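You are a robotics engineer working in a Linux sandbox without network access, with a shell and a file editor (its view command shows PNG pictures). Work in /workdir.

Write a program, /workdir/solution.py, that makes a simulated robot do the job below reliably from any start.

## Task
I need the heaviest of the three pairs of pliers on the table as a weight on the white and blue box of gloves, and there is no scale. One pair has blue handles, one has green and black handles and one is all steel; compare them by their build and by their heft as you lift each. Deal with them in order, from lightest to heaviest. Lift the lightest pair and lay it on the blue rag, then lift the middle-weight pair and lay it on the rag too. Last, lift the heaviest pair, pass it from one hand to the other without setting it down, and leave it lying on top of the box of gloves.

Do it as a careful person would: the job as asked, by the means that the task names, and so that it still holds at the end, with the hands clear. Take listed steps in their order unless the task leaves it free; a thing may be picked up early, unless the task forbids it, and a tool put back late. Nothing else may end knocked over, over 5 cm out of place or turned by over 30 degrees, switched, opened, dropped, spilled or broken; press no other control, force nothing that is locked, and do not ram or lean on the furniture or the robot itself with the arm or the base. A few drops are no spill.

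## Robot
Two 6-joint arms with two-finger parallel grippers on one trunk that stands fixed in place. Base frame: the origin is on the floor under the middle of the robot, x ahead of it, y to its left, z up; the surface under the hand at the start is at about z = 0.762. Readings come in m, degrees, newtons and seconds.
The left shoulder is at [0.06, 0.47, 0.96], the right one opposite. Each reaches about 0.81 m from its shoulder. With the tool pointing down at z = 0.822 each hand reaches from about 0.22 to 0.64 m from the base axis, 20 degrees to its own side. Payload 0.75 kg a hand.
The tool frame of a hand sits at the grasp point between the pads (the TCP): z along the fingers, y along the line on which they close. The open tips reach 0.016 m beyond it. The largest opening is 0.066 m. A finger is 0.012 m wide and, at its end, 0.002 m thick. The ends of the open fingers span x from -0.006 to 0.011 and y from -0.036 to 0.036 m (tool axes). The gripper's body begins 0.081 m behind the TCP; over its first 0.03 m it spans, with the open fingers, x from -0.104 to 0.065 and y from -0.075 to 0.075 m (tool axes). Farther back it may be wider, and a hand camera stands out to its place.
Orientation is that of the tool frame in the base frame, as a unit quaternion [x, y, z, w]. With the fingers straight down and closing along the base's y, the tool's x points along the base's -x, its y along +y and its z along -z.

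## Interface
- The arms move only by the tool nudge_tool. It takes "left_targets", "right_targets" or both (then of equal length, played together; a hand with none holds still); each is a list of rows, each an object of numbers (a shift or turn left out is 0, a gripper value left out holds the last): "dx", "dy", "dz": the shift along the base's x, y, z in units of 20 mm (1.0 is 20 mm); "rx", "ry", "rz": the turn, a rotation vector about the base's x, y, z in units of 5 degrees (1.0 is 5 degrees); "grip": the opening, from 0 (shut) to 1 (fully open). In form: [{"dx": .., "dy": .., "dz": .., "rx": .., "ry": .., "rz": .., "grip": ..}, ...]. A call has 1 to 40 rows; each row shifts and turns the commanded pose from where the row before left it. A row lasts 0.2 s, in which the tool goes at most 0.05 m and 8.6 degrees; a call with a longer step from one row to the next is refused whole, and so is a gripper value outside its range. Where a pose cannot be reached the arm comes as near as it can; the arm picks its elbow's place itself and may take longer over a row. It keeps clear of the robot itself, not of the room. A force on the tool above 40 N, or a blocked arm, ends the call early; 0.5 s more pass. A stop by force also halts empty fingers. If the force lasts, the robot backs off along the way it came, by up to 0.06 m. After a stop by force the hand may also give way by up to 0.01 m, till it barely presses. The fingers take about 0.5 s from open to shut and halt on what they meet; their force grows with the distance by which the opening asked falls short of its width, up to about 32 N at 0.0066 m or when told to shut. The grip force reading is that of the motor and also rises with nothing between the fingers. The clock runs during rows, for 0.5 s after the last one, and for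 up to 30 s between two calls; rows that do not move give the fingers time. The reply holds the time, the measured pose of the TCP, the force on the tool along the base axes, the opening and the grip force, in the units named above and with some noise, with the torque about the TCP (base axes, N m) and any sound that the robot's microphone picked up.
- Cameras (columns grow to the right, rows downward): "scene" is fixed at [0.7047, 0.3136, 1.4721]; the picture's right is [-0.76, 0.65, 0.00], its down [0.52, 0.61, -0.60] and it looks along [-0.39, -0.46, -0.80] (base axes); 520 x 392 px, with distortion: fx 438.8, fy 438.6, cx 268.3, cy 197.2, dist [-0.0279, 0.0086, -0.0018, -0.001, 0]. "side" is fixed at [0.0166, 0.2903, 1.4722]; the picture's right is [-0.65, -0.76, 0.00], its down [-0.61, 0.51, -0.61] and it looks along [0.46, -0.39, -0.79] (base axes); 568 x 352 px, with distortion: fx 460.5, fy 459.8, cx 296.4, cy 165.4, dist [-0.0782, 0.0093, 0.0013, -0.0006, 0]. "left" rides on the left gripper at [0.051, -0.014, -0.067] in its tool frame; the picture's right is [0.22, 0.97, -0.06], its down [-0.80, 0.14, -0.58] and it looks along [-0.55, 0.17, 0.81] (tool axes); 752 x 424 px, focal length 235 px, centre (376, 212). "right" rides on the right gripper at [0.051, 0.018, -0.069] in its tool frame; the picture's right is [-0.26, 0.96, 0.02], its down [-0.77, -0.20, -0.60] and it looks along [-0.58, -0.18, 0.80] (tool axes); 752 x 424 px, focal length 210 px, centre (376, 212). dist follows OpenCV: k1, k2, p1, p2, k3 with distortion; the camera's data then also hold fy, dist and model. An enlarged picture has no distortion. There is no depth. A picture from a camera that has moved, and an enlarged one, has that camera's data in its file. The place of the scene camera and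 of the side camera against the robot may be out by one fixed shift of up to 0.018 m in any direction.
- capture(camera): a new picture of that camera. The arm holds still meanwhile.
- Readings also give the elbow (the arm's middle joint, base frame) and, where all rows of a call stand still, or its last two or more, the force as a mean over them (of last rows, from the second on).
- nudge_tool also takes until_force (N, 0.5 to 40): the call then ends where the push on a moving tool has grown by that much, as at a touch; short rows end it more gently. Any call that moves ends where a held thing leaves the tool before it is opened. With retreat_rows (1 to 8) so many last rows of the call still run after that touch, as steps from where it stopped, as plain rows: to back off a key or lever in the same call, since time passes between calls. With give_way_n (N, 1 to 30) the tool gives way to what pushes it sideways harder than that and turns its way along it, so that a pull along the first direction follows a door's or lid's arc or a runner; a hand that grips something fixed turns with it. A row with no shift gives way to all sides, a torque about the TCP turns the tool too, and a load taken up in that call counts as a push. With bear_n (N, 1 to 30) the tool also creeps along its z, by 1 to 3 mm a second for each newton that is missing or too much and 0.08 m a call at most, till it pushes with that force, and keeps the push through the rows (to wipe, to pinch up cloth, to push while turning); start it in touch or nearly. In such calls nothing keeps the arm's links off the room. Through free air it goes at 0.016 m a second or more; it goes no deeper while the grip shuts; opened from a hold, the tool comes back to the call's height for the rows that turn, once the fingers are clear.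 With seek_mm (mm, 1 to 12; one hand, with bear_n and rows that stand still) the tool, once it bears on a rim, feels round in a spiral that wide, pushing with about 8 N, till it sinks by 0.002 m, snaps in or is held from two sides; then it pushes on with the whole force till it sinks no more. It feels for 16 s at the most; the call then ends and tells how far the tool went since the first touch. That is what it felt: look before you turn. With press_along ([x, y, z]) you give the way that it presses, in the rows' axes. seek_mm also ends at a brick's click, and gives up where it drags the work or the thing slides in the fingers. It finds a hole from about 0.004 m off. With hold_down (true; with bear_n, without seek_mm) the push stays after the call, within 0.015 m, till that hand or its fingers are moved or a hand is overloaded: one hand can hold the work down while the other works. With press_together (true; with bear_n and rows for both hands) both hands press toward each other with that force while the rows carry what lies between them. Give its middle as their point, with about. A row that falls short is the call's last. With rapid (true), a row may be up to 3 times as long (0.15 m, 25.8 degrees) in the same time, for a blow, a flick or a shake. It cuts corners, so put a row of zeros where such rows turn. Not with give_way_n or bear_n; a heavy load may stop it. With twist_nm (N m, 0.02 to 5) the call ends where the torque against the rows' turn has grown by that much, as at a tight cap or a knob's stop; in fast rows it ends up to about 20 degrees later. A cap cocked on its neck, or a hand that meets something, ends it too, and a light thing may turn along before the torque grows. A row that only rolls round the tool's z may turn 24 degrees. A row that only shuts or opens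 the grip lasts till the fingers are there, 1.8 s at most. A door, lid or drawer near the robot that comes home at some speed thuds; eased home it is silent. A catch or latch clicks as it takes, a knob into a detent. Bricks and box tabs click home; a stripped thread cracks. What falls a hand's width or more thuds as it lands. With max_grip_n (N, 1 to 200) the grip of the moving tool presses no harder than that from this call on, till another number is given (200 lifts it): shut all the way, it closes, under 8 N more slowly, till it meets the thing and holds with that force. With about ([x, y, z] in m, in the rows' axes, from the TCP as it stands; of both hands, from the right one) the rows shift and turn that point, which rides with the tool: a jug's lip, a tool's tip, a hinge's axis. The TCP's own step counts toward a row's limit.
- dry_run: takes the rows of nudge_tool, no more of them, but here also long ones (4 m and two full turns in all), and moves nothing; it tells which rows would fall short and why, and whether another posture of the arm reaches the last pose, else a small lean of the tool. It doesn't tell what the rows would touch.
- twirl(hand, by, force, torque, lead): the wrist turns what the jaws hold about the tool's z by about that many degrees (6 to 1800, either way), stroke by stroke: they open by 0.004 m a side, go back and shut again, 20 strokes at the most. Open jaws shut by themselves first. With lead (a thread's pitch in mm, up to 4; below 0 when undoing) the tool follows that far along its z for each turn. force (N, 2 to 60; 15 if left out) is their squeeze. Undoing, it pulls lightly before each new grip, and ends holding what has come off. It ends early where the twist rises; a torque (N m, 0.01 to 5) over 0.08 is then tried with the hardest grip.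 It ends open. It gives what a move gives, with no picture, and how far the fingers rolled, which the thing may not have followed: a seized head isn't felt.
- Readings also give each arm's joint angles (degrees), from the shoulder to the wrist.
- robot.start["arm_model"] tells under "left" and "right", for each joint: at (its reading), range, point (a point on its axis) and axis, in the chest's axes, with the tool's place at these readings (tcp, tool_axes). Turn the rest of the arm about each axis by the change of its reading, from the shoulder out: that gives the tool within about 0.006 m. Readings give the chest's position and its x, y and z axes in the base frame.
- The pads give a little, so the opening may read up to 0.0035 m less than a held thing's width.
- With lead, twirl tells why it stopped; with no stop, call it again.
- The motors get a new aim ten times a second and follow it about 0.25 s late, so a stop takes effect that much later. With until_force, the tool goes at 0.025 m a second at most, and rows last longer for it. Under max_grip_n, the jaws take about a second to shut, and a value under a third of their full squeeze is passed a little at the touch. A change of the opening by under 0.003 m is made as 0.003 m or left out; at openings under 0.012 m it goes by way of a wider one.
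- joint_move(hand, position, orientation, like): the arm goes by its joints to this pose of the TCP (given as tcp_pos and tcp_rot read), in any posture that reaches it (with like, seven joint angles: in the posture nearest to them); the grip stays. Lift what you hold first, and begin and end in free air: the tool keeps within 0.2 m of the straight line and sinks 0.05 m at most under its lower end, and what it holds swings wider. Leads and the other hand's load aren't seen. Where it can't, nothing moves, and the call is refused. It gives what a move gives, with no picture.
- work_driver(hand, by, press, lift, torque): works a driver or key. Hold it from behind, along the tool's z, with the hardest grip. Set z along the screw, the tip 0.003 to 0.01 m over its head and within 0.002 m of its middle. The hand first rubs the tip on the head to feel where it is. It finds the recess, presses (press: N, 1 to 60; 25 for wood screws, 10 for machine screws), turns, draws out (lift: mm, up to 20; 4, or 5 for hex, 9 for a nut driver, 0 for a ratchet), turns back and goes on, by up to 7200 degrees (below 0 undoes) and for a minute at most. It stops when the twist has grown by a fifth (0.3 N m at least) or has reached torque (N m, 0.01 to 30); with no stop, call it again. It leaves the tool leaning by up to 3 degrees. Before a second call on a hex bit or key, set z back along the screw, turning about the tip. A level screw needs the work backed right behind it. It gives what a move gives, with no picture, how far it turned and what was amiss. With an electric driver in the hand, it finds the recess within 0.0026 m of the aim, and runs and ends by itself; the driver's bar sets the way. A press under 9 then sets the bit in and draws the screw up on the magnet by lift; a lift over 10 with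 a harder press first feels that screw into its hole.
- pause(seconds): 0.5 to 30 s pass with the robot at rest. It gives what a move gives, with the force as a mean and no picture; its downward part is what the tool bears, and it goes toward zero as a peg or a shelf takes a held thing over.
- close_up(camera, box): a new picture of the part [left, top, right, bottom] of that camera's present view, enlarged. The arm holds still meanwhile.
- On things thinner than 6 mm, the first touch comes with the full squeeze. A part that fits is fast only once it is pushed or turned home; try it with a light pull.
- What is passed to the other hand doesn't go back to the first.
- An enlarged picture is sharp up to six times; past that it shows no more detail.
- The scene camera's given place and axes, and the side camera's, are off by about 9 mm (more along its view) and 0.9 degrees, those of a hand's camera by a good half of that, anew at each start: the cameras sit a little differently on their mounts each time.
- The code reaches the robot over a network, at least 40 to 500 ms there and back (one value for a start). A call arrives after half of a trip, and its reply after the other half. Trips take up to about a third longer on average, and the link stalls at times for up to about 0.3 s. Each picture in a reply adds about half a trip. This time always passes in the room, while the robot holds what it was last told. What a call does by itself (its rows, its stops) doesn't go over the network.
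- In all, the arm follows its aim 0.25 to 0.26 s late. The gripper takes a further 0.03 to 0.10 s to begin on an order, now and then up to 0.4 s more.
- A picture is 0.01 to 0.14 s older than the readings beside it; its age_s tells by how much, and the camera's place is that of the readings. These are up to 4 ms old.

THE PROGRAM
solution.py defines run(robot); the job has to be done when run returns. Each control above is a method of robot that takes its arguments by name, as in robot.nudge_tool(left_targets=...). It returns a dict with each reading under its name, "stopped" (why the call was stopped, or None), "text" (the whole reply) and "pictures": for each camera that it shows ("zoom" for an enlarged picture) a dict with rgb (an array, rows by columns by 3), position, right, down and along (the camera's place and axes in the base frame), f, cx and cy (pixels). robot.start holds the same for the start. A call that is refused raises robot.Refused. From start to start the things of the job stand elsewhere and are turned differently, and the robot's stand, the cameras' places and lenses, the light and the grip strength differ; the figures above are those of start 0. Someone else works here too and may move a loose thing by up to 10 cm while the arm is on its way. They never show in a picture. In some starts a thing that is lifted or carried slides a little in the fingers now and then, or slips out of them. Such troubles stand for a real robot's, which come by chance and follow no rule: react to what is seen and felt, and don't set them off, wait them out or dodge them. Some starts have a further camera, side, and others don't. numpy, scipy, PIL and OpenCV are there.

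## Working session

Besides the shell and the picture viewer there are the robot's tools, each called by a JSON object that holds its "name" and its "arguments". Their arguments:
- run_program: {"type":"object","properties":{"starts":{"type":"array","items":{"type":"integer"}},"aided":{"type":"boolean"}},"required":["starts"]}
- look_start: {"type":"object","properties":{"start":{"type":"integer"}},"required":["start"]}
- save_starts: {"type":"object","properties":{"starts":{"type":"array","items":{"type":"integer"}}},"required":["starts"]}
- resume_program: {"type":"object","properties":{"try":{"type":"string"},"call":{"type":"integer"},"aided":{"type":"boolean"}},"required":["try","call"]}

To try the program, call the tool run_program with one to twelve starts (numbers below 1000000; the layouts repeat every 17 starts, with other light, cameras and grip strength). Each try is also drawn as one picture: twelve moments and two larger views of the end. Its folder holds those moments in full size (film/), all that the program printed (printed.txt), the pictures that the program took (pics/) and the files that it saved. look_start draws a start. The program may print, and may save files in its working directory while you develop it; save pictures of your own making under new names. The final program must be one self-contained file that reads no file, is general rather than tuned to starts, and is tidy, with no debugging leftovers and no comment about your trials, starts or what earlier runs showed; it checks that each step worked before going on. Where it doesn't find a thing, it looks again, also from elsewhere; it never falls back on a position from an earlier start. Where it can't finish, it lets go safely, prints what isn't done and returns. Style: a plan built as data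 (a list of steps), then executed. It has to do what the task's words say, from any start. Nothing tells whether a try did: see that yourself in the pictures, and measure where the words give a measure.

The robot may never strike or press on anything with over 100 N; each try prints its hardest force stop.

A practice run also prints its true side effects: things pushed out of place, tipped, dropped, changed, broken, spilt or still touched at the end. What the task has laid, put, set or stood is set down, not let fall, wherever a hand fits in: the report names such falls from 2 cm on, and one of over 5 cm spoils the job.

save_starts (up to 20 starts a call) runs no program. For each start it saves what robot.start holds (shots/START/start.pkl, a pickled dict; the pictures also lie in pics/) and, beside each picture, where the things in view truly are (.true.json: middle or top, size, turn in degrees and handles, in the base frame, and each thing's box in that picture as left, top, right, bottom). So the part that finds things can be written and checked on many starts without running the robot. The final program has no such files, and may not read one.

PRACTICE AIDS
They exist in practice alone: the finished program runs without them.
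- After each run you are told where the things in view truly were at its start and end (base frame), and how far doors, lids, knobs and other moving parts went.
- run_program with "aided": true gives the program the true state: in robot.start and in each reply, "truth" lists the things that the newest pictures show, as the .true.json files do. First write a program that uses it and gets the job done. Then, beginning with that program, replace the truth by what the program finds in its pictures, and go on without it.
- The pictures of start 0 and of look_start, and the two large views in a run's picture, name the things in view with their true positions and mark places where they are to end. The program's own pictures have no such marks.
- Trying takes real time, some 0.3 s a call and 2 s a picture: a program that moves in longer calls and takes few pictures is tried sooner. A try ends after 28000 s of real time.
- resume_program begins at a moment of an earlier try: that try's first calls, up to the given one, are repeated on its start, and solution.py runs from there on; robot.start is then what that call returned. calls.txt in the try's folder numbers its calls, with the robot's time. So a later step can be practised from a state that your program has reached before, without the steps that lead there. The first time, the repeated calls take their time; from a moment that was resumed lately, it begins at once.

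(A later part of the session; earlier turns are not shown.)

```bash
cd /workdir && cat src/p6_job.py
```

```text
# ---------------------------------------------------------------- the steps

SEARCH_OFFSETS = [(0, 0), (0.17, 0), (-0.08, -0.2), (-0.08, 0.2), (0.14, -0.27), (0.14, 0.27)]
LOOKOUTS = np.array([(0, 0, -HOVER), (0, 0.07, -0.11), (0, -0.07, -0.11), (0.06, 0, -0.13)])
HEFT_DOUBT = 2.0  # newtons that the friction in the joints may feign


class Job:
    """The robot with what it knows. The steps of the plan can be repeated after a mishap: each one first
    makes up for what is no longer so, such as pliers that have slipped out of the hand."""

    def __init__(self, robot):
        readings, pictures = dict(robot.start), robot.start["pictures"]
        self.arms = [Arm(robot, side, readings) for side in ("left", "right")]
        self.cameras = [FixedCamera(robot, name) for name in ("scene", "side") if name in pictures]
        self.windows = {arm: arm.view(pictures[arm.side], shift()) for arm in self.arms}
        self.world = World(table=0.762)
        self.overviews = {}
        self.lookouts = []
        self.order = []
        self.hefts = {}
        self.carried = None
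        self.taker = None

    def other(self, arm):
        return self.arms[1 - self.arms.index(arm)]

    def nearest_first(self, spot):
        return sorted(self.arms, key=lambda arm: length(arm.linkage.shoulder - spot))

    @property
    def holder(self):
        return next((arm for arm in self.arms if arm.load), None)

    def go(self, arm, goal, floor=0.045):
        arm.follow(route(arm, goal, self.world, self.other(arm), floor))
        arm.settle(goal)

    def park(self, arm):
        rest = shift(0.3, 0.95 * arm.linkage.shoulder[1], self.world.table + 0.27) @ DOWN
        if length(step_between(arm.pose, rest)[:3]) > 0.04:
            self.go(arm, rest, floor=0.13)

    # ---- finding things

    def look_from_above(self, arm, spot, heights, floor):
        """Takes a hand to a new place from which it sees a spot; tells whether there is one."""
        pose, cost = viewpoint(arm, self.windows[arm], spot, 0.14, heights, self.world, self.lookouts[-6:])
        print('   viewpoint', arm.side, cost)  # DEV
        if cost < 9:
            self.park(self.other(arm))
            self.go(arm, pose, floor)
            self.lookouts.append(pose[:3, 3])
        return cost < 9

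    def looks(self, spot):
        """Ever new views around a spot, with their centres: by the fixed cameras, then by the hands."""
        for offset in SEARCH_OFFSETS:
            centre = np.r_[spot[:2] + offset, self.world.table]
            yield from ((view, centre) for camera in self.cameras if (view := camera.view_of(centre, 0.2)))
            for arm in self.nearest_first(centre):
                if self.look_from_above(arm, centre, (0.27,) if not self.order else (0.2, 0.27), floor=0.15):
                    if not arm.load:
                        arm.grip(FULL_OPENING)
                    yield arm.view(), centre

    def locate(self, *names):
        """Looks for those of the things that are missing. The more views show nothing better,
        the sooner a less than clear sighting is believed."""
        world = self.world
        while wanted := [name for name in names if name in world.missing]:
            spot, best = world.missing[wanted[0]], dict.fromkeys(world.missing, (0, None))
            wanted = {name for name in wanted if length(world.missing[name] - spot) < 0.08}
            for count, (view, centre) in enumerate(self.looks(spot)):
                for name in list(world.missing):
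                    credit, seen = best[name] = max(best[name], world.find(name, view, centre), key=itemgetter(0))
                    if credit > max(GOOD_MATCH, CLEAR_MATCH - 0.08 * (count + 1)):
                        world.note(name, seen)
                wanted &= world.missing.keys()
                if not wanted:
                    break
            else:
                raise Trouble("found no " + " and no ".join(wanted))

    def glimpse_rag(self):
        """About where the rag lies."""
        table = self.world.table
        spots = [rough_rag(camera.whole_view(), table) for camera in self.cameras]
        spots += [rough_rag(arm.view(), table) for arm in self.arms]
        more = (rough_rag(view, table) for view, _ in self.looks(np.array([0.42, 0, table])))
        spots = [spot for spot in spots if spot] or list(islice(filter(None, more), 1))
        if not spots:
            raise Trouble(f"found no {RAG}")
        return min(np.array(spots), key=lambda spot: length(spots - spot).sum())

    def calibrate(self, arm, spot):
        """Finds the errors of an arm's readings from three views of the rag."""
        world = self.world
        arm.error[:] = 0
        self.look_from_above(arm, spot, (0.27,), floor=0.2)
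        pose, shots = arm.pose, [(arm.picture(), arm.angles_for(arm.pose))]
        inward = unit((arm.linkage.shoulder - pose[:3, 3]) * (1, 1, 0))
        for aside in (0.06, -0.06):
            self.go(arm, shift(*(0.045 * inward + aside * np.cross(UP, inward))) @ pose, floor=0.2)
            shots.append((arm.picture(), arm.angles_for(arm.pose)))

        def views():
            return [arm.view(picture, arm.pose_for(angles)) for picture, angles in shots]

        arm.find_fingers([picture for picture, _ in shots])
        arm.error[3:], level = true_lean(views(), spot[2])
        seen = find_on_plane(RAG, views(), (*spot[:2], level - SHAPES[RAG][0].level), 0.15)
        if not seen or abs(level - spot[2]) > 0.05 or length(arm.error[3:]) > 11 * DEG:
            arm.error[:] = 0
            raise Trouble(f"the {arm.side} hand got no good views of the {RAG}")
        known = world.things.setdefault(RAG, seen)
        world.table = known.pose[2, 3]
        arm.error[:3] = known.pose[:3, 3] - seen.pose[:3, 3]
        if length(arm.error[:2]) > 0.035:
            arm.error[:2] = 0
            world.note(RAG, seen.moved(shift(*arm.error[:3])))
        self.overviews[arm] = views()
        print('calibrated', arm.side, arm.error / np.repeat([MM, DEG], 3), world.table)  # DEV

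    def survey(self):
        """Calibrates the arms and the cameras on the rag and finds all things."""
        world, spot = self.world, self.glimpse_rag()
        for arm in self.arms:
            if arm not in self.overviews:
                self.calibrate(arm, spot)
                self.lookouts.clear()
        for arm in self.arms:
            self.park(arm)
        self.cameras.sort(key=lambda camera: not camera.align(RAG, world.things[RAG]))
        overviews = [*self.overviews.values(), *([camera.whole_view()] for camera in self.cameras)]
        rag_foot = world.missing[BOX] = world.things[RAG].pose[:3, 3]
        box = surest([seen for views in overviews if (seen := find_on_plane(BOX, views, rag_foot, 0.5))], 0.7)
        if box:
            world.note(BOX, box)
        self.locate(BOX)
        centre = (rag_foot + world.things[BOX].pose[:3, 3]) / 2
        world.find_bystanders(sum(overviews, []), centre)
        world.missing.update(dict.fromkeys(PLIERS, centre))
        self.locate(*PLIERS)
        world.homes = [world.things[name].middle for name in PLIERS]

    def rank(self):
        """Orders the pliers by their build, from the least bulk to the most."""
        self.order = sorted(PLIERS, key=lambda name: (self.world.things[name].balls()[:, 3] ** 3).sum())
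        print("From lightest to heaviest by build:", ", ".join(self.order))

    # ---- handling things

    def sight(self, arm, thing, aim, find):
        """Looks for a thing from above a pose in its frame, and from beside that if it does not show."""
        for number, stand in enumerate(thing.pose @ aim @ shift(*LOOKOUTS.T)):
            balls = arm.balls(stand, arm.opening)
            if number == 0 or min(arm.leeway(stand), self.world.room(balls), self.world.height(balls)) > 0.04:
                self.go(arm, stand)
                if seen := find(thing, arm.view()):
                    return seen
        return None

    def close_in(self, arm, thing, aim, find):
        """Brings a hand to just short of a pose in a thing's frame, by sight. Returns the thing as last seen."""
        for _ in range(3):
            if not thing or arm.leeway(thing.pose @ aim) < 0:
                break
            goal = thing.pose @ aim @ shift(z=-0.032)
            if length(step_between(arm.pose, goal)[:3]) < 0.012:
                break
            if length((inverse(goal) @ arm.pose)[:2, 3]) > 0.03:
                self.go(arm, thing.pose @ aim @ shift(z=-HOVER))
            arm.engaged = True
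            arm.settle(goal, within=4 * MM, pace=0.6)
            view = arm.view()
            seen = find(thing, view)
            if seen or not arm.load or refine(thing, [view], rounds=0).shown > 0.35:
                thing = seen
        return thing

    def register(self, arm, name, seen):
        """Takes in what a hand has seen of a thing, if anything, and tells whether it lay as expected.
        A small shift is put down to the arm's readings; a larger one is believed only if it is beyond doubt."""
        world, known = self.world, self.world.things[name]
        unmoved = bool(seen) and seen.lies_like(known)
        if unmoved:
            arm.error[:3] += known.middle - seen.middle
            world.note(name, seen.moved(shift(*known.middle - seen.middle)))
        elif seen and (min(seen.match, seen.shown) > 0.85 or world.times_refuted(name, known)):
            world.note(name, seen.moved(shift(z=known.middle[2] - seen.middle[2])))
        else:
            world.refute(name)
        if name == RAG and not unmoved:
            world.doubt(*PLIERS)
        print('   error', arm.side, arm.error[:3] / MM)  # DEV
        return unmoved

    def approach(self, arm, name, aim):
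        """Closes in on a thing that lies on the table. Returns the aim in the base frame."""
        world, find = self.world, find_near if name in PLIERS else find_support
        seen = self.sight(arm, world.things[name], aim, find)
        if seen and seen.lies_like(world.things[name]):
            seen = self.close_in(arm, seen, aim, find)
        if not self.register(arm, name, seen):
            raise Trouble(f"the {name} did not show in the expected place")
        goal = world.things[name].pose @ aim
        if arm.leeway(goal) < 0:
            raise Trouble(f"the {name} lay just beyond the reach of the {arm.side} hand")
        return goal

    def clasp(self, arm, thing, grip):
        """Shuts the fingers and checks that the pliers are between them."""
        arm.grip(0)
        print('   clasp', arm.opening, round(grip.width, 4), arm.read('gripper_force'))  # DEV
        if not 0.65 * grip.width - 1 * MM < arm.opening < grip.width + 7 * MM:
            raise Trouble(f"the fingers shut to {arm.opening / MM:.0f} mm instead of {grip.width / MM:.0f} mm")
        arm.load, arm.hold = replace(thing, pose=inverse(grip.pose), hinge=thing.hinge * abs(grip.half)), grip

    def pick(self, name, arm, grip):
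        """Takes pliers up and feels their heft."""
        world = self.world
        self.park(self.other(arm))
        arm.grip(FULL_OPENING)
        hover = world.things[name].pose @ grip.entry @ shift(z=-HOVER)
        self.go(arm, hover)
        empty = None if name in self.hefts else arm.heft()
        goal = self.approach(arm, name, grip.entry)
        thing = world.things[name]
        world.doubt(name)
        world.tried_grips.append(grip.entry)
        arm.grip(grip.opening)
        if not arm.feel_down(goal, thing.thickness + 4 * MM):
            raise Trouble(f"the fingers did not meet the table beside the {name}")
        if world.inside(RAG, goal[:3, 3]) > -0.01:
            arm.lift_off()
        self.clasp(arm, thing, grip)
        self.carried = name
        del world.things[name], world.missing[name]
        arm.glide(shift(z=0.02) @ arm.pose @ shift(z=-0.01), pace=0.4)
        arm.back_off(0.02)
        arm.settle(hover, pace=0.5)
        world.tried_grips.clear()
        if empty is not None:
            self.compare_heft(name, arm.heft() - empty)

    def compare_heft(self, name, heft):
        """Holds the heft of the pliers against that of the lighter-built ones lifted before."""
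        agrees = all(heft > earlier - HEFT_DOUBT for earlier in self.hefts.values())
        self.hefts[name] = heft
        print(f"Heft of the {name}: about {heft:.1f} N, which {'fits' if agrees else 'does not fit'} their build.")

    def review_load(self, arm):
        """Sees how the pliers sit in the fingers; tells whether they have shifted there."""
        load = arm.load.moved(arm.pose)
        seen = find_in_hand(load, arm.view(with_load=True), arm.pose, arm.hold.half) or load
        turned = length(step_between(load.pose, seen.pose)[3:]) + abs(seen.hinge - load.hinge) / 2
        shifted = length(seen.middle - load.middle) > 7 * MM or turned > 10 * DEG
        if shifted:
            arm.load = seen.moved(inverse(arm.pose))
        return shifted

    def place_for(self, arm, spots):
        """The pose in which a hand leaves its load at the best of the spots: as it sits in the fingers,
        or else as it was taken, so that the support presses it square again."""
        for grip_pose in (inverse(arm.load.pose), arm.hold.pose):
            pose = best_spot(arm, grip_pose, arm.hold.width, spots, self.world, self.carried)[1]
            if pose is not None:
                return pose
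        raise Trouble(f"the {arm.side} hand reaches no place for the {self.carried}")

    def carry_over(self, arm, spots_for):
        """Takes the load to above the best spot for it, and returns the hand's pose for leaving it there."""
        self.review_load(arm)
        for _ in range(3):
            goal = self.place_for(arm, spots_for(arm.load))
            self.park(self.other(arm))
            self.go(arm, goal @ shift(z=-HOVER))
            if not self.review_load(arm):
                break
        return goal

    def release(self, arm, goal):
        """Lowers the pliers until they rest, lets go and backs off."""
        arm.engaged = True
        if not arm.feel_down(goal, 16 * MM):
            self.world.doubt(RAG, BOX)
            raise Trouble(f"the {self.carried} met no support at the expected height")
        self.world.note(self.carried, arm.load.moved(arm.pose).laid_flat(arm.pose[2, 3]))
        arm.load = None
        arm.grip(arm.opening + 12 * MM)
        arm.back_off(HOVER)
        arm.grip(FULL_OPENING)

    def confirm(self, arm, name, support=None):
        """Sees where pliers that a hand has just left really lie."""
        world, picture = self.world, arm.picture()
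        world.doubt(name)
        if not support or self.register(arm, support, find_support(world.things[support], arm.view(picture))):
            if seen := find_near(world.things[name], arm.view(picture)):
                world.note(name, seen)
        self.locate(name, support)

    def free_spots(self, name, next_arms):
        """Maps the bare table. Returns a function that gives the spots on it for the pliers."""
        rag = self.world.things[RAG]
        for arm in self.arms:
            self.park(arm)
        views = [camera.whole_view() for camera in self.cameras]
        views += [arm.view() for arm in self.arms if self.look_from_above(arm, rag.middle + (0.1, 0, 0), (0.3,), 0.15)]
        np.save('bare.npy', BareTable(views, rag.pose).margins)  # DEV
        return partial(spots_on_table, BareTable(views, rag.pose), next_arms, self.world, name)

    def set_down(self, arm, spots_for):
        """Lays the load on the bare table."""
        self.release(arm, self.carry_over(arm, spots_for))
        self.confirm(arm, self.carried)

    def bring_within_reach(self, name, arms):
        """Shifts pliers to a place on the table from which one of the arms can take them."""
        spots_for = self.free_spots(name, arms)
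        choice = choose_take(self.arms, self.world, name, spots_for(self.world.things[name]))
        if not choice:
            self.world.refute(name)
            raise Trouble(f"no hand can take the {name} where they are to go")
        print(f"Shifting the {name} on the table, to where the next hand can reach them.")
        self.pick(name, *choice)
        self.set_down(choice[0], spots_for)

    def lift_with(self, arms, name, support):
        """Lifts pliers if one of the arms can take them to the support; tells whether they are in hand."""
        if not self.holder:
            world = self.world
            self.locate(name, support)
            if choice := choose_take(arms, world, name, spots_on(support, world, name, world.things[name])):
                self.pick(name, *choice)
        return bool(self.holder)

    def lift(self, rank, support):
        """Lifts pliers with a hand that can lay them on the support."""
        name = self.order[rank]
        if not self.lift_with(self.arms, name, support):
            self.bring_within_reach(name, self.nearest_first(self.world.things[support].middle)[:1])
            if not self.lift_with(self.arms, name, support):
                raise Trouble(f"no hand can take the {name} to the {support}")

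    def lift_to_pass(self, rank, support):
        """Lifts pliers with a hand whose partner can take them over and lay them on the support."""
        name, shifted = self.order[rank], False
        while not self.holder:
            self.locate(name, support)
            choice, givers = choose_take_to_pass(self.arms, self.world, name, support)
            if choice:
                self.pick(name, *choice)
            elif shifted or not givers:
                raise Trouble(f"no hand can take the {name} so as to pass them on")
            else:
                self.bring_within_reach(name, givers)
                shifted = True

    def hold_out(self, giver, support):
        """Holds the pliers out to the other hand, wide open. Returns the grip for that hand."""
        taker = self.other(giver)
        self.review_load(giver)
        for _ in range(3):
            choice = choose_meeting(giver, taker, self.world, self.carried, support)
            if not choice:
                break
            self.park(taker)
            self.go(giver, choice[0])
            self.review_load(giver)
            if giver.load.hinge > -10 * DEG and partners(giver.load, giver.hold, [(0, choice[1])]):
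                return choice[1]
        self.set_down(giver, self.free_spots(self.carried, [giver]))
        raise Trouble("the hands could not meet with this grip")

    def hand_over(self, rank, support):
        """One hand holds the pliers up by a handle; the other takes the other handle from behind."""
        if self.taker:
            return
        self.lift_to_pass(rank, support)
        giver, taker = self.holder, self.other(self.holder)
        grip = self.hold_out(giver, support)
        taker.grip(FULL_OPENING)
        find = partial(find_near, tip=4 * DEG)
        seen = self.sight(taker, giver.load.from_behind().moved(giver.pose), grip.pose, find)
        seen = self.close_in(taker, seen, grip.pose, find)
        self.world.tried_grips.append(grip.entry)
        if not seen or seen.hinge < -12 * DEG or taker.leeway(seen.pose @ grip.pose) < 0:
            raise Trouble(f"the {taker.side} hand did not see the free handle within its reach")
        seen = seen.hinged(0.0, grip.half)
        taker.grip(grip.opening)
        taker.settle(seen.pose @ grip.pose @ shift(z=-0.027), within=3 * MM, tries=6, pace=0.3)
        taker.settle(seen.pose @ grip.pose, within=2.5 * MM, tries=4, pace=0.3)
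        self.clasp(taker, seen, grip)
        self.world.tried_grips.clear()
        self.taker, giver.load, giver.engaged, taker.engaged = taker, None, True, False
        giver.grip(giver.opening + 14 * MM)
        giver.back_off(HOVER)

    def regain(self, rank, support):
        """Gets pliers back into the hand that is to lay them, should it have lost them."""
        if rank != HEAVIEST:
            self.lift(rank, support)
        elif not (self.taker and self.lift_with([self.taker], self.order[rank], support)):
            self.taker = None
            self.hand_over(rank, support)

    def lay(self, rank, support):
        """Lays the pliers on the support and sees that they stay there."""
        self.regain(rank, support)
        name, world, arm = self.order[rank], self.world, self.holder
        self.locate(support)
        goal = self.carry_over(arm, partial(spots_on, support, world, name))
        self.release(arm, self.approach(arm, support, inverse(world.things[support].pose) @ goal))
        self.confirm(arm, name, support)
        if not world.rests_on(name, support):
            raise Trouble(f"the {name} did not come to lie on the {support}")

    def finish(self, *supports):
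        """Takes the hands away and checks that each pair still lies on its support."""
        for arm in self.arms:
            self.park(arm)
        self.world.doubt(*self.order, *supports)
        self.locate(*self.order, *supports)
        for rank, support in enumerate(supports):
            if not self.world.rests_on(self.order[rank], support):
                self.lay(rank, support)
                raise Trouble(f"the {self.order[rank]} had to be laid on the {support} again")

    def recover(self):
        """After a mishap: sees what the hands still hold, and draws back those that are close to something."""
        for arm in self.arms:
            with suppress(Trouble):
                arm.send([{}])
            if arm.lost_at is not None:
                self.world.doubt(*PLIERS)
                self.world.missing[self.carried], arm.lost_at = arm.lost_at, None
        for arm in self.arms:
            if arm.engaged:
                if not arm.load:
                    arm.grip(arm.opening + 14 * MM)
                arm.back_off(0.06)

    def give_up(self):
        """Lays down what a hand still holds and takes the hands clear, as far as that can be done."""
        for _ in range(3):
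            with suppress(Trouble):
                self.recover()
                if arm := self.holder:
                    self.set_down(arm, self.free_spots(self.carried, [arm]))
        for arm in self.arms:
            with suppress(Trouble):
                self.park(arm)


LIGHTEST, MIDDLE, HEAVIEST = range(3)
ATTEMPTS = 8
PLAN = [
    ("find the things", Job.survey),
    ("compare the pliers by their build", Job.rank),
    ("lift the lightest pliers", Job.lift, LIGHTEST, RAG),
    ("lay the lightest pliers on the rag", Job.lay, LIGHTEST, RAG),
    ("lift the middle-weight pliers", Job.lift, MIDDLE, RAG),
    ("lay the middle-weight pliers on the rag", Job.lay, MIDDLE, RAG),
    ("lift the heaviest pliers", Job.lift_to_pass, HEAVIEST, BOX),
    ("pass the heaviest pliers to the other hand", Job.hand_over, HEAVIEST, BOX),
    ("lay the heaviest pliers on the box of gloves", Job.lay, HEAVIEST, BOX),
    ("take the hands clear and check the result", Job.finish, RAG, RAG, BOX),
]


def run(robot):
    job = Job(robot)
    for number, (text, action, *arguments) in enumerate(PLAN):
        for attempt in range(ATTEMPTS):
            try:
                if attempt:
                    job.recover()
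                action(job, *arguments)
                print(f"Done: {text}.")
                break
            except (Trouble, robot.Refused) as trouble:
                print(f"While trying to {text}: {trouble}.")
        else:
            job.give_up()
            print("Not done:", "; ".join(step[0] for step in PLAN[number:]) + ".")
            return
```

```bash
cd /workdir && cat src/p0_head.py src/p1_shapes.py src/p3_arm.py
```

```text
"""Sorts three pairs of pliers by weight: two go on the rag, the heaviest on the box of gloves.

The job is the list PLAN at the end of this file. Above it, in this order: the looks of the
things, seeing, the arms, the choice of grasps and paths, and the steps that the plan names.
Lengths are in metres and angles in radians, except in the drawings of the things (mm).
Poses are 4 x 4 matrices in the base frame.
"""
from contextlib import suppress
from dataclasses import dataclass, field, replace
from functools import partial
from itertools import islice, product
from operator import itemgetter

import cv2
import numpy as np
from scipy import fft, ndimage
from scipy.optimize import least_squares
from scipy.spatial.transform import Rotation

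MM = 0.001
DEG = np.pi / 180
UP = np.array([0.0, 0.0, 1.0])


class Trouble(Exception):
    """A step did not work out."""


# ---------------------------------------------------------------- poses

def shift(x=0.0, y=0.0, z=0.0):
    """A translation, or a stack of them for arrays."""
    offset = np.stack(np.broadcast_arrays(x, y, z), -1)
    pose = np.tile(np.eye(4), offset.shape[:-1] + (1, 1))
    pose[..., :3, 3] = offset
    return pose


def turn(axis, angle):
    """A rotation about "x", "y" or "z", or a stack of them for an array of angles."""
    i, j = {"x": (1, 2), "y": (2, 0), "z": (0, 1)}[axis]
    pose = np.tile(np.eye(4), np.shape(angle) + (1, 1))
    pose[..., i, i] = pose[..., j, j] = np.cos(angle)
    pose[..., j, i] = np.sin(angle)
    pose[..., i, j] = -np.sin(angle)
    return pose


def inverse(pose):
    return np.linalg.inv(pose)


def carry(pose, points):
    """Points given in the frame of a pose (or of each of a stack), in the outer frame."""
    return points @ np.swapaxes(pose[..., :3, :3], -1, -2) + pose[..., None, :3, 3]


def nudged(pose, step):
    """The pose shifted by step[:3] and turned about its own origin by the vector step[3:]."""
    new = pose.copy()
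    new[:3, 3] += step[:3]
    new[:3, :3] = Rotation.from_rotvec(step[3:]).as_matrix() @ pose[:3, :3]
    return new


def step_between(start, goal):
    """The step for which nudged(start, step) is the goal."""
    spin = Rotation.from_matrix(goal[:3, :3] @ start[:3, :3].T).as_rotvec()
    return np.r_[goal[:3, 3] - start[:3, 3], spin]


def heading(pose):
    return np.arctan2(pose[..., 1, 0], pose[..., 0, 0])


def length(vectors):
    return np.linalg.norm(vectors, axis=-1)


def unit(vectors):
    return vectors / length(vectors)[..., None]


def ramp(value, zero, one):
    return np.clip((value - zero) / (one - zero), 0, 1)


DOWN = turn("y", np.pi)


# ---------------------------------------------------------------- what the things look like

def along(path, spacing):
    """Evenly spaced points on a polyline, and its direction at each."""
    path = np.asarray(path, float)
    legs = np.diff(path, axis=0)
    ends = np.r_[0, np.cumsum(length(legs[:, :3]))]
    count = max(1, round(ends[-1] / spacing))
    marks = (np.arange(count) + 0.5) * ends[-1] / count
    points = np.stack([np.interp(marks, ends, column) for column in path.T], -1)
    return points, unit(legs[np.searchsorted(ends, marks) - 1, :3])


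def level_with(z, path):
    return np.c_[np.asarray(path, float), np.full(len(path), z)]


def circle(x, y, radius):
    angles = np.linspace(0, 2 * np.pi, 25)
    return np.c_[x + radius * np.cos(angles), y + radius * np.sin(angles)]


def rectangle(x, y):
    return [(x, y), (-x, y), (-x, -y), (x, -y), (x, y)]


class Shape:
    """A drawing of a thing: samples on its edges and colours, and balls that fill its body.

    Pliers have the pivot at the origin, the handles towards +x and the lower face at z = 0.
    "half" (+1 or -1) tells with which of their two halves a part swings.
    """

    def __init__(self, level, thickness, spacing, hinge=(0, 0)):
        self.level = level * MM
        self.thickness = thickness * MM
        self.spacing = spacing
        self.hinge = np.array(hinge) * DEG
        self.points = np.zeros((0, 3))
        self.tangents = np.zeros((0, 3))
        self.halves = np.zeros(0)
        self.cues = np.zeros(0, str)
        self.weights = {}
        self.balls = np.zeros((0, 4))
        self.ball_halves = np.zeros(0)
        self.holds = []

    def draw(self, cue, path, half=0):
        """Adds samples. A cue is "edge", "foot" (a lower edge, drawn anticlockwise, that shows
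        only from its own side), a colour, or "no " and a colour."""
        sparse = 1 if cue in ("edge", "foot") else 1.5
        points, tangents = along(path, self.spacing * sparse)
        self.points = np.r_[self.points, points * MM]
        self.tangents = np.r_[self.tangents, tangents]
        self.halves = np.r_[self.halves, np.full(len(points), half)]
        self.cues = np.r_[self.cues, np.full(len(points), cue)]

    def fill(self, path, half):
        """Adds balls along a polyline of (x, y, radius)."""
        path = np.insert(np.asarray(path, float), 2, self.thickness / MM / 2, axis=1)
        balls = along(path, path[:, 3].mean() * 1.5)[0]
        self.balls = np.r_[self.balls, balls * MM]
        self.ball_halves = np.r_[self.ball_halves, np.full(len(balls), half)]

    @property
    def radius(self):
        return length(self.points[:, :2]).max()


@dataclass
class Hold:
    """A place to grip a pair of pliers: the fingers close across the way that it points."""
    x: float
    y: float
    way: float
    width: float
    half: int
    cost: float


def small_pliers(grip, jaw, colour, stripe=None):
    """Pliers with round handles; grip lists (x, y, radius) along one, jaw outlines one jaw."""
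    grip, jaw = np.array(grip, float), np.array(jaw, float)
    radius = grip[:, 2].max()
    shape = Shape(level=radius, thickness=2 * radius, spacing=2.5, hinge=(0, 32))
    for half in (1, -1):
        def line(out, z=radius):
            return level_with(z, np.c_[grip[:, 0], half * (grip[:, 1] + out * grip[:, 2])])

        x, y, r = grip[-1]
        end = [(x, y + r), (x + r, y + r / 3), (x + r, y - r / 3), (x, y - r)]
        shape.draw("edge", line(1), half)
        shape.draw("edge", line(-1), half)
        shape.draw("edge", level_with(radius, np.multiply(end, (1, half))), half)
        shape.draw("edge", [line(1)[0], line(-1)[0]], half)
        shape.draw("edge", level_with(radius, jaw * (1, -half)), half)
        shape.draw(colour, line(-0.15 if stripe else 0), half)
        shape.draw("no " + colour, line(2.2, 0), half)
        shape.draw("no " + colour, [(x + r + 4, half * (y - 5), 0), (x + r + 4, half * (y + 5), 0)], half)
        if stripe:
            shape.draw(stripe, line(0.72, 1.4 * radius), half)
        if colour == "dark":
            shape.draw("no blue", line(0), half)
        shape.fill(np.r_[[(4, 2, 3)], grip] * (1, half, 1), half)
        shape.fill([(jaw[0, 0], 0, 1.5), (-15, -half * 2.5, 3.5), (4, -half * 2.5, 4)], half)
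    for x, cost in ((0, 3.0), (18, 0.6), (24, 0.1), (30, 0.0), (37, 0.5), (45, 1.5)):
        width = 2 * np.interp(x, np.r_[0, grip[:, 0]], np.r_[jaw[:, 1].max(), grip[:, 1] + grip[:, 2]])
        shape.holds.append(Hold(x * MM, 0, 0, width * MM, 0, cost))
    shape.holds += [Hold(36 * MM, half * grip[:, 1].max() * MM, 0, 2 * radius * MM, half, 2.2) for half in (1, -1)]
    if stripe:
        shape.weights = {"edge": 0.55, colour: 0.15, "no " + colour: -0.1, stripe: 0.4, "no blue": -0.35}
    elif colour == "dark":
        shape.weights = {"edge": 0.75, colour: 0.25, "no " + colour: -0.15, "no blue": -0.5}
    else:
        shape.weights = {"edge": 0.5, colour: 0.52, "no " + colour: -0.45}
    return shape


def multitool(face):
    """The steel pliers, wide open, with the slotted face up (+1) or the plain one (-1).
    They balance in the fingers where a handle is held near its root."""
    shape = Shape(level=16, thickness=16, spacing=3, hinge=(-42, 0))
    halves = {
        1: dict(outline=[(4, 10.5), (7, 7), (15, 7), (27.5, 17.5), (39.5, 29), (57.5, 39), (76, 45.5), (82, 51),
                         (80.5, 59), (70, 64), (52.5, 55), (37.5, 44.5), (23.5, 32), (12.5, 22), (4.5, 17), (4, 10.5)],
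                slots=[[(23.5, 25.5), (37.5, 38.5)], [(42, 41.5), (53.5, 47.5)], [(57.5, 49), (66.5, 52.5)]],
                screws=[(9, 12, 4.2), (21, 19, 2.2), (75, 54, 4.2)],
                jaw=[(-11, -4), (-22.5, -12.5), (-38.5, -22), (-14.5, -17.5), (-3, -11)],
                spine=[(7, 11, 7), (38, 37, 6.5), (56.5, 47.5, 7.5), (78, 55.5, 9)],
                holds=[(20, 20, 43, 13.5, 0), (26, 26, 44, 13.5, 0.5), (33, 32.5, 42, 14, 1.3),
                       (48, 43, 30, 15.5, 3), (68, 52.5, 24, 19, 5)]),
        -1: dict(outline=[(5, -16.5), (7, -22), (15, -25.5), (32, -38.5), (52.5, -52.5), (76.5, -62.5),
                          (85.5, -56.5), (86.5, -48.5), (82.5, -44.5), (69, -40.5), (51.5, -34.5), (33, -22.5),
                          (14, -7.5), (7, -10), (5, -16.5)],
                 slots=[[(27, -27.5), (40, -36.5)], [(43.5, -40), (54.5, -45.5)], [(59, -48), (68.5, -51.5)]],
                 screws=[(10.5, -15, 4.2), (23, -23, 2.2), (80, -52, 4.2)],
                 jaw=[(-11, 4), (-22.5, 9.5), (-40.5, 14.5), (-20, 15.5), (-5, 10.5)],
                 spine=[(8, -13.5, 8), (41, -36.5, 8), (60.5, -47, 9), (83, -53.5, 9.5)],
                 holds=[(22, -22.3, -38, 15, 0), (28, -27, -38, 15, 0.5), (35, -32.3, -35, 16, 1.3),
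                        (50, -42, -30, 17, 3), (70, -50.5, -20, 19, 5)])}
    for side, part in halves.items():
        half, mirror = side * face, (1, face)
        outline = np.multiply(part["outline"], mirror)[::face]
        spine = np.multiply(part["spine"], (1, face, 1))
        shape.draw("edge", level_with(15, outline), half)
        shape.draw("foot", level_with(1, outline), half)
        shape.draw("edge", level_with(8, np.multiply(part["jaw"], mirror)), half)
        if face == 1:
            for slot, rim in product(part["slots"], (-1.1, 1.1)):
                shape.draw("edge", level_with(15.5, np.add(slot, (0, rim))), half)
            for screw in part["screws"]:
                shape.draw("edge", level_with(16, circle(*screw)), half)
        for colour in ("blue", "orange"):
            shape.draw("no " + colour, level_with(16, spine[:, :2]), half)
        shape.fill(spine, half)
        shape.fill(np.multiply([(3, -2 * side, 8), (*part["jaw"][2], 2)], (1, face, 1)), half)
        for x, y, way, width, cost in part["holds"]:
            shape.holds.append(Hold(x * MM, y * face * MM, way * face * DEG, width * MM, half, cost))
    shape.weights = {"edge": 1.2 if face == 1 else 0.95, "foot": 0.2, "no blue": -0.5, "no orange": -1.0}
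    return shape


def glove_box():
    shape = Shape(level=66, thickness=66, spacing=6)
    for y in (60, 56, -35, -37):
        shape.draw("edge", level_with(66, [(-104, y), (104, y)]))
    shape.draw("edge", level_with(66, [(-107, 56), (-107, -59), (107, -59), (107, 56)]))
    for x, y in ((104, 58), (105, -36), (84, -9), (84, -1), (10, 22)):
        shape.draw("blue", level_with(66, [(-x, y), (x, y)]))
    for side in (1, -1):
        blank = [(0, -26), (98, -26), (98, 48), (50, 48), (50, 32), (85, 32), (85, 14), (22, 14), (22, 30)]
        shape.draw("no blue", level_with(66, np.multiply(blank, (side, 1))))
        shape.draw("no dark", level_with(66, np.multiply(blank, (side, 1))))
    shape.weights = {"edge": 0.85, "blue": 0.7, "no blue": -1.0, "no dark": -1.0}
    return shape


def rag():
    shape = Shape(level=5, thickness=5, spacing=8)
    shape.draw("edge", level_with(5, rectangle(80, 80)))
    for size in (76, 70, 35):
        shape.draw("teal", level_with(5, rectangle(size, size)))
    for size in (84, 90):
        shape.draw("no teal", level_with(5, rectangle(size, size)))
    shape.weights = {"edge": 0.2, "teal": 1.0, "no teal": -1.0}
    return shape


def open_fingers():
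    """The edges of the open fingers that their own camera sees, from the point between the tips."""
    shape = Shape(level=0, thickness=0, spacing=1.5)
    shape.draw("edge", [(12.3, -46.1, -33.5), (5.7, -32.9, -1.9)])
    shape.draw("edge", [(3.1, -33, -0.5), (-4.6, -32.7, -1.3), (-20, -36.7, -45.8)])
    shape.draw("edge", [(12, 47.7, -33.5), (5.7, 34, -2.2)])
    shape.draw("edge", [(6, 32.5, -1.8), (-4.6, 32.6, -1.4), (-19.9, 36.7, -45.7)])
    for side in (1, -1):
        shape.draw("dark", np.multiply([(9, 46, -33), (1, 35, -3), (-14, 38, -40)], (1, side, 1)))
        shape.draw("no dark", np.multiply([(15, 46, -33), (10, 31, 0), (-6, 30, 0), (-20, 33, -40)], (1, side, 1)))
    shape.weights = {"edge": 1.0, "dark": 0.5, "no dark": -0.5}
    return shape


BLUE, GREEN, STEEL = "blue-handled pliers", "green-and-black pliers", "all-steel pliers"
RAG, BOX, TABLE = "blue rag", "box of gloves", "table"
PLIERS = (BLUE, GREEN, STEEL)
SHAPES = {
    BLUE: [small_pliers([(14.5, 5.8, 3.2), (22, 8, 3.6), (31, 9.5, 3.9), (42, 9.8, 3.9), (65.5, 9.2, 3.4)],
                        [(-29.5, 0), (-29, 1.5), (-18, 5), (-5, 6), (0, 6), (5, 3.5)], "navy")],
    GREEN: [small_pliers([(14.3, 7.3, 4), (22, 9, 4.4), (32, 10.5, 4.6), (43, 11, 4.6), (70.5, 10.3, 4.1)],
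                         [(-32, 0), (-31.5, 1.7), (-18, 6), (-5, 7.3), (0, 7.4), (6, 4.5)], "dark", stripe)
            for stripe in ("green", None)],
    STEEL: [multitool(1), multitool(-1)],
    RAG: [rag()],
    BOX: [glove_box()],
}
FINGERS = open_fingers()


def faces_of(shape):
    """The drawings of the same thing: this one first, then that of its other face if it differs."""
    return sorted(next(shapes for shapes in SHAPES.values() if shape in shapes), key=lambda face: face is not shape)


# ---------------------------------------------------------------- the arms

TIP = shift(4 * MM, 0, 16 * MM)
FULL_OPENING = 66 * MM
ROW_UNITS = np.repeat([20 * MM, 5 * DEG], 3)
DEAD_BAND = np.array([0.28, 1.1, 0.7, 0.25, 0.3, 0.3]) * DEG
FINGER_BALLS = MM * np.array([
    (-3.5, 1.5, -2, 2), (3.5, 1.5, -2, 2), (-4.5, 2.7, -7, 2.8), (4.5, 2.7, -7, 2.8),
    (-5, 4.5, -14, 4), (5, 4.5, -14, 4), (-8, 7, -24, 6.5), (5, 7, -24, 6.5),
    (-11, 11, -38, 9), (7, 11, -38, 9), (-16, 17, -60, 16), (9, 17, -60, 16)])
FINGER_CORNERS = MM * np.array([
    (-5, -0.5, 0), (6, -0.5, 0), (6, 2, 0), (15, 19, -42), (24, 30, -66), (-30, 5, -72), (-30, 30, -72), (24, 5, -72)])
BODY_BALLS = MM * np.array(
    [(-4, y, -106, 30) for y in (-60, -30, 0, 30, 60)]
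    + [(50, -14, -98, 17), (50, 14, -98, 17), (-92, -10, -146, 31), (-92, 10, -146, 31),
       (-50, 0, -140, 22), (-4, 0, -150, 42), (-4, 0, -205, 45)])


def hand_balls(opening):
    """Balls that fill a hand, from the point between its fingertips: fingers first, then body."""
    finger = FINGER_BALLS + np.multiply.outer(opening, (0, 0.5, 0, 0))[..., None, :]
    body = np.broadcast_to(BODY_BALLS, finger.shape[:-2] + BODY_BALLS.shape)
    return np.concatenate([finger, finger * (1, -1, 1, 1), body], -2)


class Linkage:
    """Kinematics of an arm. Its angles: pan, shoulder, elbow, forearm roll, wrist bend, tool roll."""

    def __init__(self, model, chest):
        self.shoulder, elbow, wrist = carry(chest, np.array(model["point"])[[1, 3, 5]])
        tool = np.eye(4)
        tool[:3] = np.c_[np.transpose(model["tool_axes"]), model["tcp"]]
        tool = chest @ tool
        self.links = length(np.diff([self.shoulder, elbow, wrist, tool[:3, 3]], axis=0))
        rest = self.angles(tool)
        limits = []
        for own, joint in enumerate((0, 1, 3, 4, 5, 6)):
            axis = step_between(self.tool(rest), self.tool(rest + 0.1 * np.eye(6)[own]))[3:]
            sign = np.sign(axis @ chest[:3, :3] @ model["axis"][joint])
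            limits.append(sorted(rest[own] + sign * (np.array(model["range"][joint]) - model["at"][joint]) * DEG))
        self.low, self.high = np.transpose(limits)
        self.low[[2, 4]] = np.maximum(self.low[[2, 4]], (18 * DEG, 8 * DEG))

    def angles(self, tool):
        upper, fore, hand = self.links
        wrist = tool[..., :3, 3] - hand * tool[..., :3, 2] - self.shoulder
        pan = np.arctan2(wrist[..., 1], wrist[..., 0])
        elbow = np.arccos(np.clip((length(wrist) ** 2 - upper ** 2 - fore ** 2) / (2 * upper * fore), -1, 1))
        shoulder = (-np.arctan2(wrist[..., 2], length(wrist[..., :2]))
                    - np.arctan2(fore * np.sin(elbow), upper + fore * np.cos(elbow)))
        rest = turn("y", -shoulder - elbow) @ turn("z", -pan) @ tool @ turn("y", -np.pi / 2)
        return np.stack([pan, shoulder, elbow, np.arctan2(rest[..., 1, 0], -rest[..., 2, 0]),
                         np.arccos(np.clip(rest[..., 0, 0], -1, 1)),
                         np.arctan2(rest[..., 0, 1], rest[..., 0, 2])], -1)

    def forearm(self, angles):
        return (shift(*self.shoulder) @ turn("z", angles[..., 0]) @ turn("y", angles[..., 1])
                @ shift(self.links[0]) @ turn("y", angles[..., 2]))

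    def tool(self, angles):
        return (self.forearm(angles) @ shift(self.links[1]) @ turn("x", angles[..., 3]) @ turn("y", angles[..., 4])
                @ turn("x", angles[..., 5]) @ shift(self.links[2]) @ turn("y", np.pi / 2))

    def leeway(self, angles):
        """How far the nearest joint is from its limit, a stretched elbow or a straight wrist."""
        return np.minimum(angles - self.low, self.high - angles).min(-1)


class Arm:
    """An arm with its hand and camera. Its pose is that of the point between the fingertips,
    corrected by what the camera has shown of the error in its readings."""

    def __init__(self, robot, side, readings):
        self.robot, self.side, self.readings = robot, side, readings
        chest = np.eye(4)
        chest[:3] = np.c_[np.transpose(readings["chest axes"]), readings["chest position"]]
        self.linkage = Linkage(robot.start["arm_model"][side], chest)
        self.error = np.zeros(6)
        self.mount = inverse(self.pose) @ camera_pose(robot.start["pictures"][side])
        self.lead = np.zeros(6)
        self.load = self.hold = self.lost_at = None
        self.engaged = False

    def read(self, name):
        return np.array(self.readings[f"{self.side}_{name}"])

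    def corrected(self, tool):
        tool = tool.copy()
        tool[..., :3, :3] = Rotation.from_rotvec(self.error[3:]).as_matrix() @ tool[..., :3, :3]
        tool[..., :3, 3] += self.error[:3]
        return tool @ TIP

    def angles_for(self, pose):
        tool = pose @ inverse(TIP)
        tool[..., :3, :3] = Rotation.from_rotvec(-self.error[3:]).as_matrix() @ tool[..., :3, :3]
        tool[..., :3, 3] -= self.error[:3]
        return self.linkage.angles(tool)

    def pose_for(self, angles):
        return self.corrected(self.linkage.tool(angles))

    def leeway(self, pose):
        return self.linkage.leeway(self.angles_for(pose))

    def stretch(self, pose):
        """From 0 to 1, how straight the elbow is: friction in a straight arm feigns large forces."""
        return ramp(self.angles_for(pose)[..., 2], 75 * DEG, 20 * DEG) ** 2

    @property
    def pose(self):
        tool = shift(*self.read("tcp_pos"))
        tool[:3, :3] = Rotation.from_quat(self.read("tcp_rot")).as_matrix()
        return self.corrected(tool)

    @property
    def opening(self):
        return float(self.read("gripper_width"))

    def balls(self, pose, opening):
        """Balls that fill the hand and the forearm at a pose."""
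        forearm = np.array([(share * self.linkage.links[1], 0, 0, 0.042) for share in (0.2, 0.45, 0.65, 0.83)])
        return np.concatenate([placed(pose, hand_balls(opening)),
                               placed(self.linkage.forearm(self.angles_for(pose)), forearm)], -2)

    def send(self, rows, **options):
        try:
            reply = self.robot.nudge_tool(**{f"{self.side}_targets": rows}, **options)
        except self.robot.Refused as refusal:
            raise Trouble(f"a move of the {self.side} arm was refused: {refusal}") from refusal
        self.readings.update(reply)
        if self.load and self.opening < 3 * MM:
            self.load, self.lost_at = None, self.pose[:3, 3]
            raise Trouble(f"the pliers slipped out of the {self.side} hand")
        if reply["stopped"]:
            raise Trouble(f"the {self.side} arm {reply['stopped']}")

    def glide(self, *poses, pace=1.0):
        """Moves through poses in short rows. A joint that turns back is first taken across its dead band."""
        path = [self.pose]
        for pose in poses:
            start, step = path[-1], step_between(path[-1], pose)
            count = int(np.ceil(max(length(step[:3]) / 0.024, length(step[3:]) / (5.5 * DEG), 0.01) / pace))
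            path += [nudged(start, step * share) for share in np.arange(1, count + 1) / count]
        angles = self.angles_for(np.array(path))
        aims = [self.linkage.tool(angles[0] + self.lead)]
        for before, after in zip(angles, angles[1:]):
            self.lead = np.clip(self.lead + 3 * (after - before), -DEAD_BAND / 2, DEAD_BAND / 2)
            aims.append(self.linkage.tool(after + self.lead))
        rows = [dict(zip(("dx", "dy", "dz", "rx", "ry", "rz"), (step / ROW_UNITS).tolist()))
                for step in map(step_between, aims, aims[1:])]
        for first in range(0, len(rows), 40):
            self.send(rows[first:first + 40])

    def bend(self, by):
        """Turns the joints slowly by these angles."""
        self.glide(self.pose_for(self.angles_for(self.pose) + by), pace=0.25)

    def settle(self, goal, within=6 * MM, tries=3, pace=1.0):
        """Goes straight to a pose, making up for what the soft joints lag behind."""
        for attempt in range(tries):
            miss = step_between(self.pose, goal)
            if length(miss[:3]) < within and length(miss[3:]) < within / 0.07:
                break
            self.glide(nudged(self.pose, miss * (0.85 if attempt else 1)), pace=pace)
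        print('   settle', self.side, attempt, np.round(step_between(self.pose, goal) / np.repeat([MM, DEG], 3), 1))  # DEV

    def follow(self, path, pace=1.0):
        """Runs along a path, taking up the lag anew after each stretch."""
        for first in range(0, len(path), 16):
            self.glide(*path[first:first + 16], pace=pace)

    def feel_down(self, goal, clearance):
        """Lowers the hand in small steps until it no longer follows. Tells whether that was near the goal;
        if so, the touch corrects the hand's reading of its height."""
        way = np.cross(goal[:3, 1], np.cross(UP, goal[:3, 1]))
        way /= way[2]
        self.settle(shift(*way * clearance) @ goal, within=2.5 * MM, tries=5, pace=0.4)
        heights = [self.pose[2, 3] - goal[2, 3]]
        while heights[-1] > -28 * MM and len(heights) < 40:
            step = 0.6 * step_between(self.pose, shift(*way * max(0, heights[-1])) @ goal)
            step[2] = 0
            self.glide(shift(*(way if heights[-1] > 0 else UP) * -3 * MM) @ nudged(self.pose, step))
            heights.append(self.pose[2, 3] - goal[2, 3])
            idle_steps = np.sum(np.array(heights) < heights[-1] + 2 * MM) - 1
            if idle_steps >= (3 if heights[-1] < heights[0] - 5 * MM else 6):
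                break
        print('   feel', np.round(np.array(heights) / MM, 1), np.round(step_between(self.pose, goal) / np.repeat([MM, DEG], 3), 1), self.read('wrist_force'))  # DEV
        self.send([{"dz": min(idle_steps, 3) * 3.5 * MM / ROW_UNITS[2]}])
        self.lead[:] = 0
        touched = -28 * MM < heights[-1] < 22 * MM
        self.error[2] -= touched * (heights[-1] + 1 * MM)
        return touched

    def lift_off(self):
        """Raises the hand until its fingertips have just left the surface."""
        touching = self.pose[2, 3]
        for _ in range(8):
            if self.pose[2, 3] < touching + 1 * MM:
                self.bend(np.array([0, -0.15, 0, 0, 0, 0]) * DEG)

    def grip(self, opening):
        if opening == 0 or abs(min(opening, FULL_OPENING) - self.opening) > 1 * MM:
            self.send([{"grip": float(np.clip(opening / FULL_OPENING, 0, 1))}, {}])

    def back_off(self, by):
        self.settle(self.pose @ shift(z=-by), within=10 * MM, pace=0.5)
        self.engaged = False

    def heft(self):
        """The downward pull on the hand, as the mean after rising and after sinking: friction cancels in it."""
        rise, pulls = np.array([0, -1.6, -1.6, 0, 0, 0]) * DEG, []
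        for stroke in (rise, -rise, rise, -rise):
            self.bend(stroke)
            pulls.append(-self.read("wrist_force")[2])
            print('   heft', self.read("wrist_force"), self.read("tcp_pos"))  # DEV
        return np.mean(pulls)

    def picture(self):
        return self.robot.capture(camera=self.side)["pictures"][self.side]

    def view(self, picture=None, pose=None, with_load=False):
        """A view from the hand's camera, without the parts that the fingers and their load cover."""
        pose = self.pose if pose is None else pose
        view = View(picture or self.picture(), pose @ self.mount)
        for side in (1, -1):
            view.hide_hull(carry(pose, (FINGER_CORNERS + (0, self.opening / 2, 0)) * (1, side, 1)))
        if self.load and not with_load:
            view.hide_balls(placed(pose, self.load.balls_in_place()))
        return view

    def find_fingers(self, pictures):
        """Corrects the camera's place on the hand by where the open fingers show."""
        views = [View(picture, self.mount) for picture in pictures]
        tries = [refine(Sighting(FINGERS, shift(z=z)), views, slide=5 * MM, rise=5 * MM, spin=0.1 * DEG, rounds=14)
                 for z in (-7 * MM, 0, 7 * MM)]
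        best = max(tries, key=lambda sighting: sighting.match)
        self.mount = inverse(best.pose) @ self.mount
        return best.match
```

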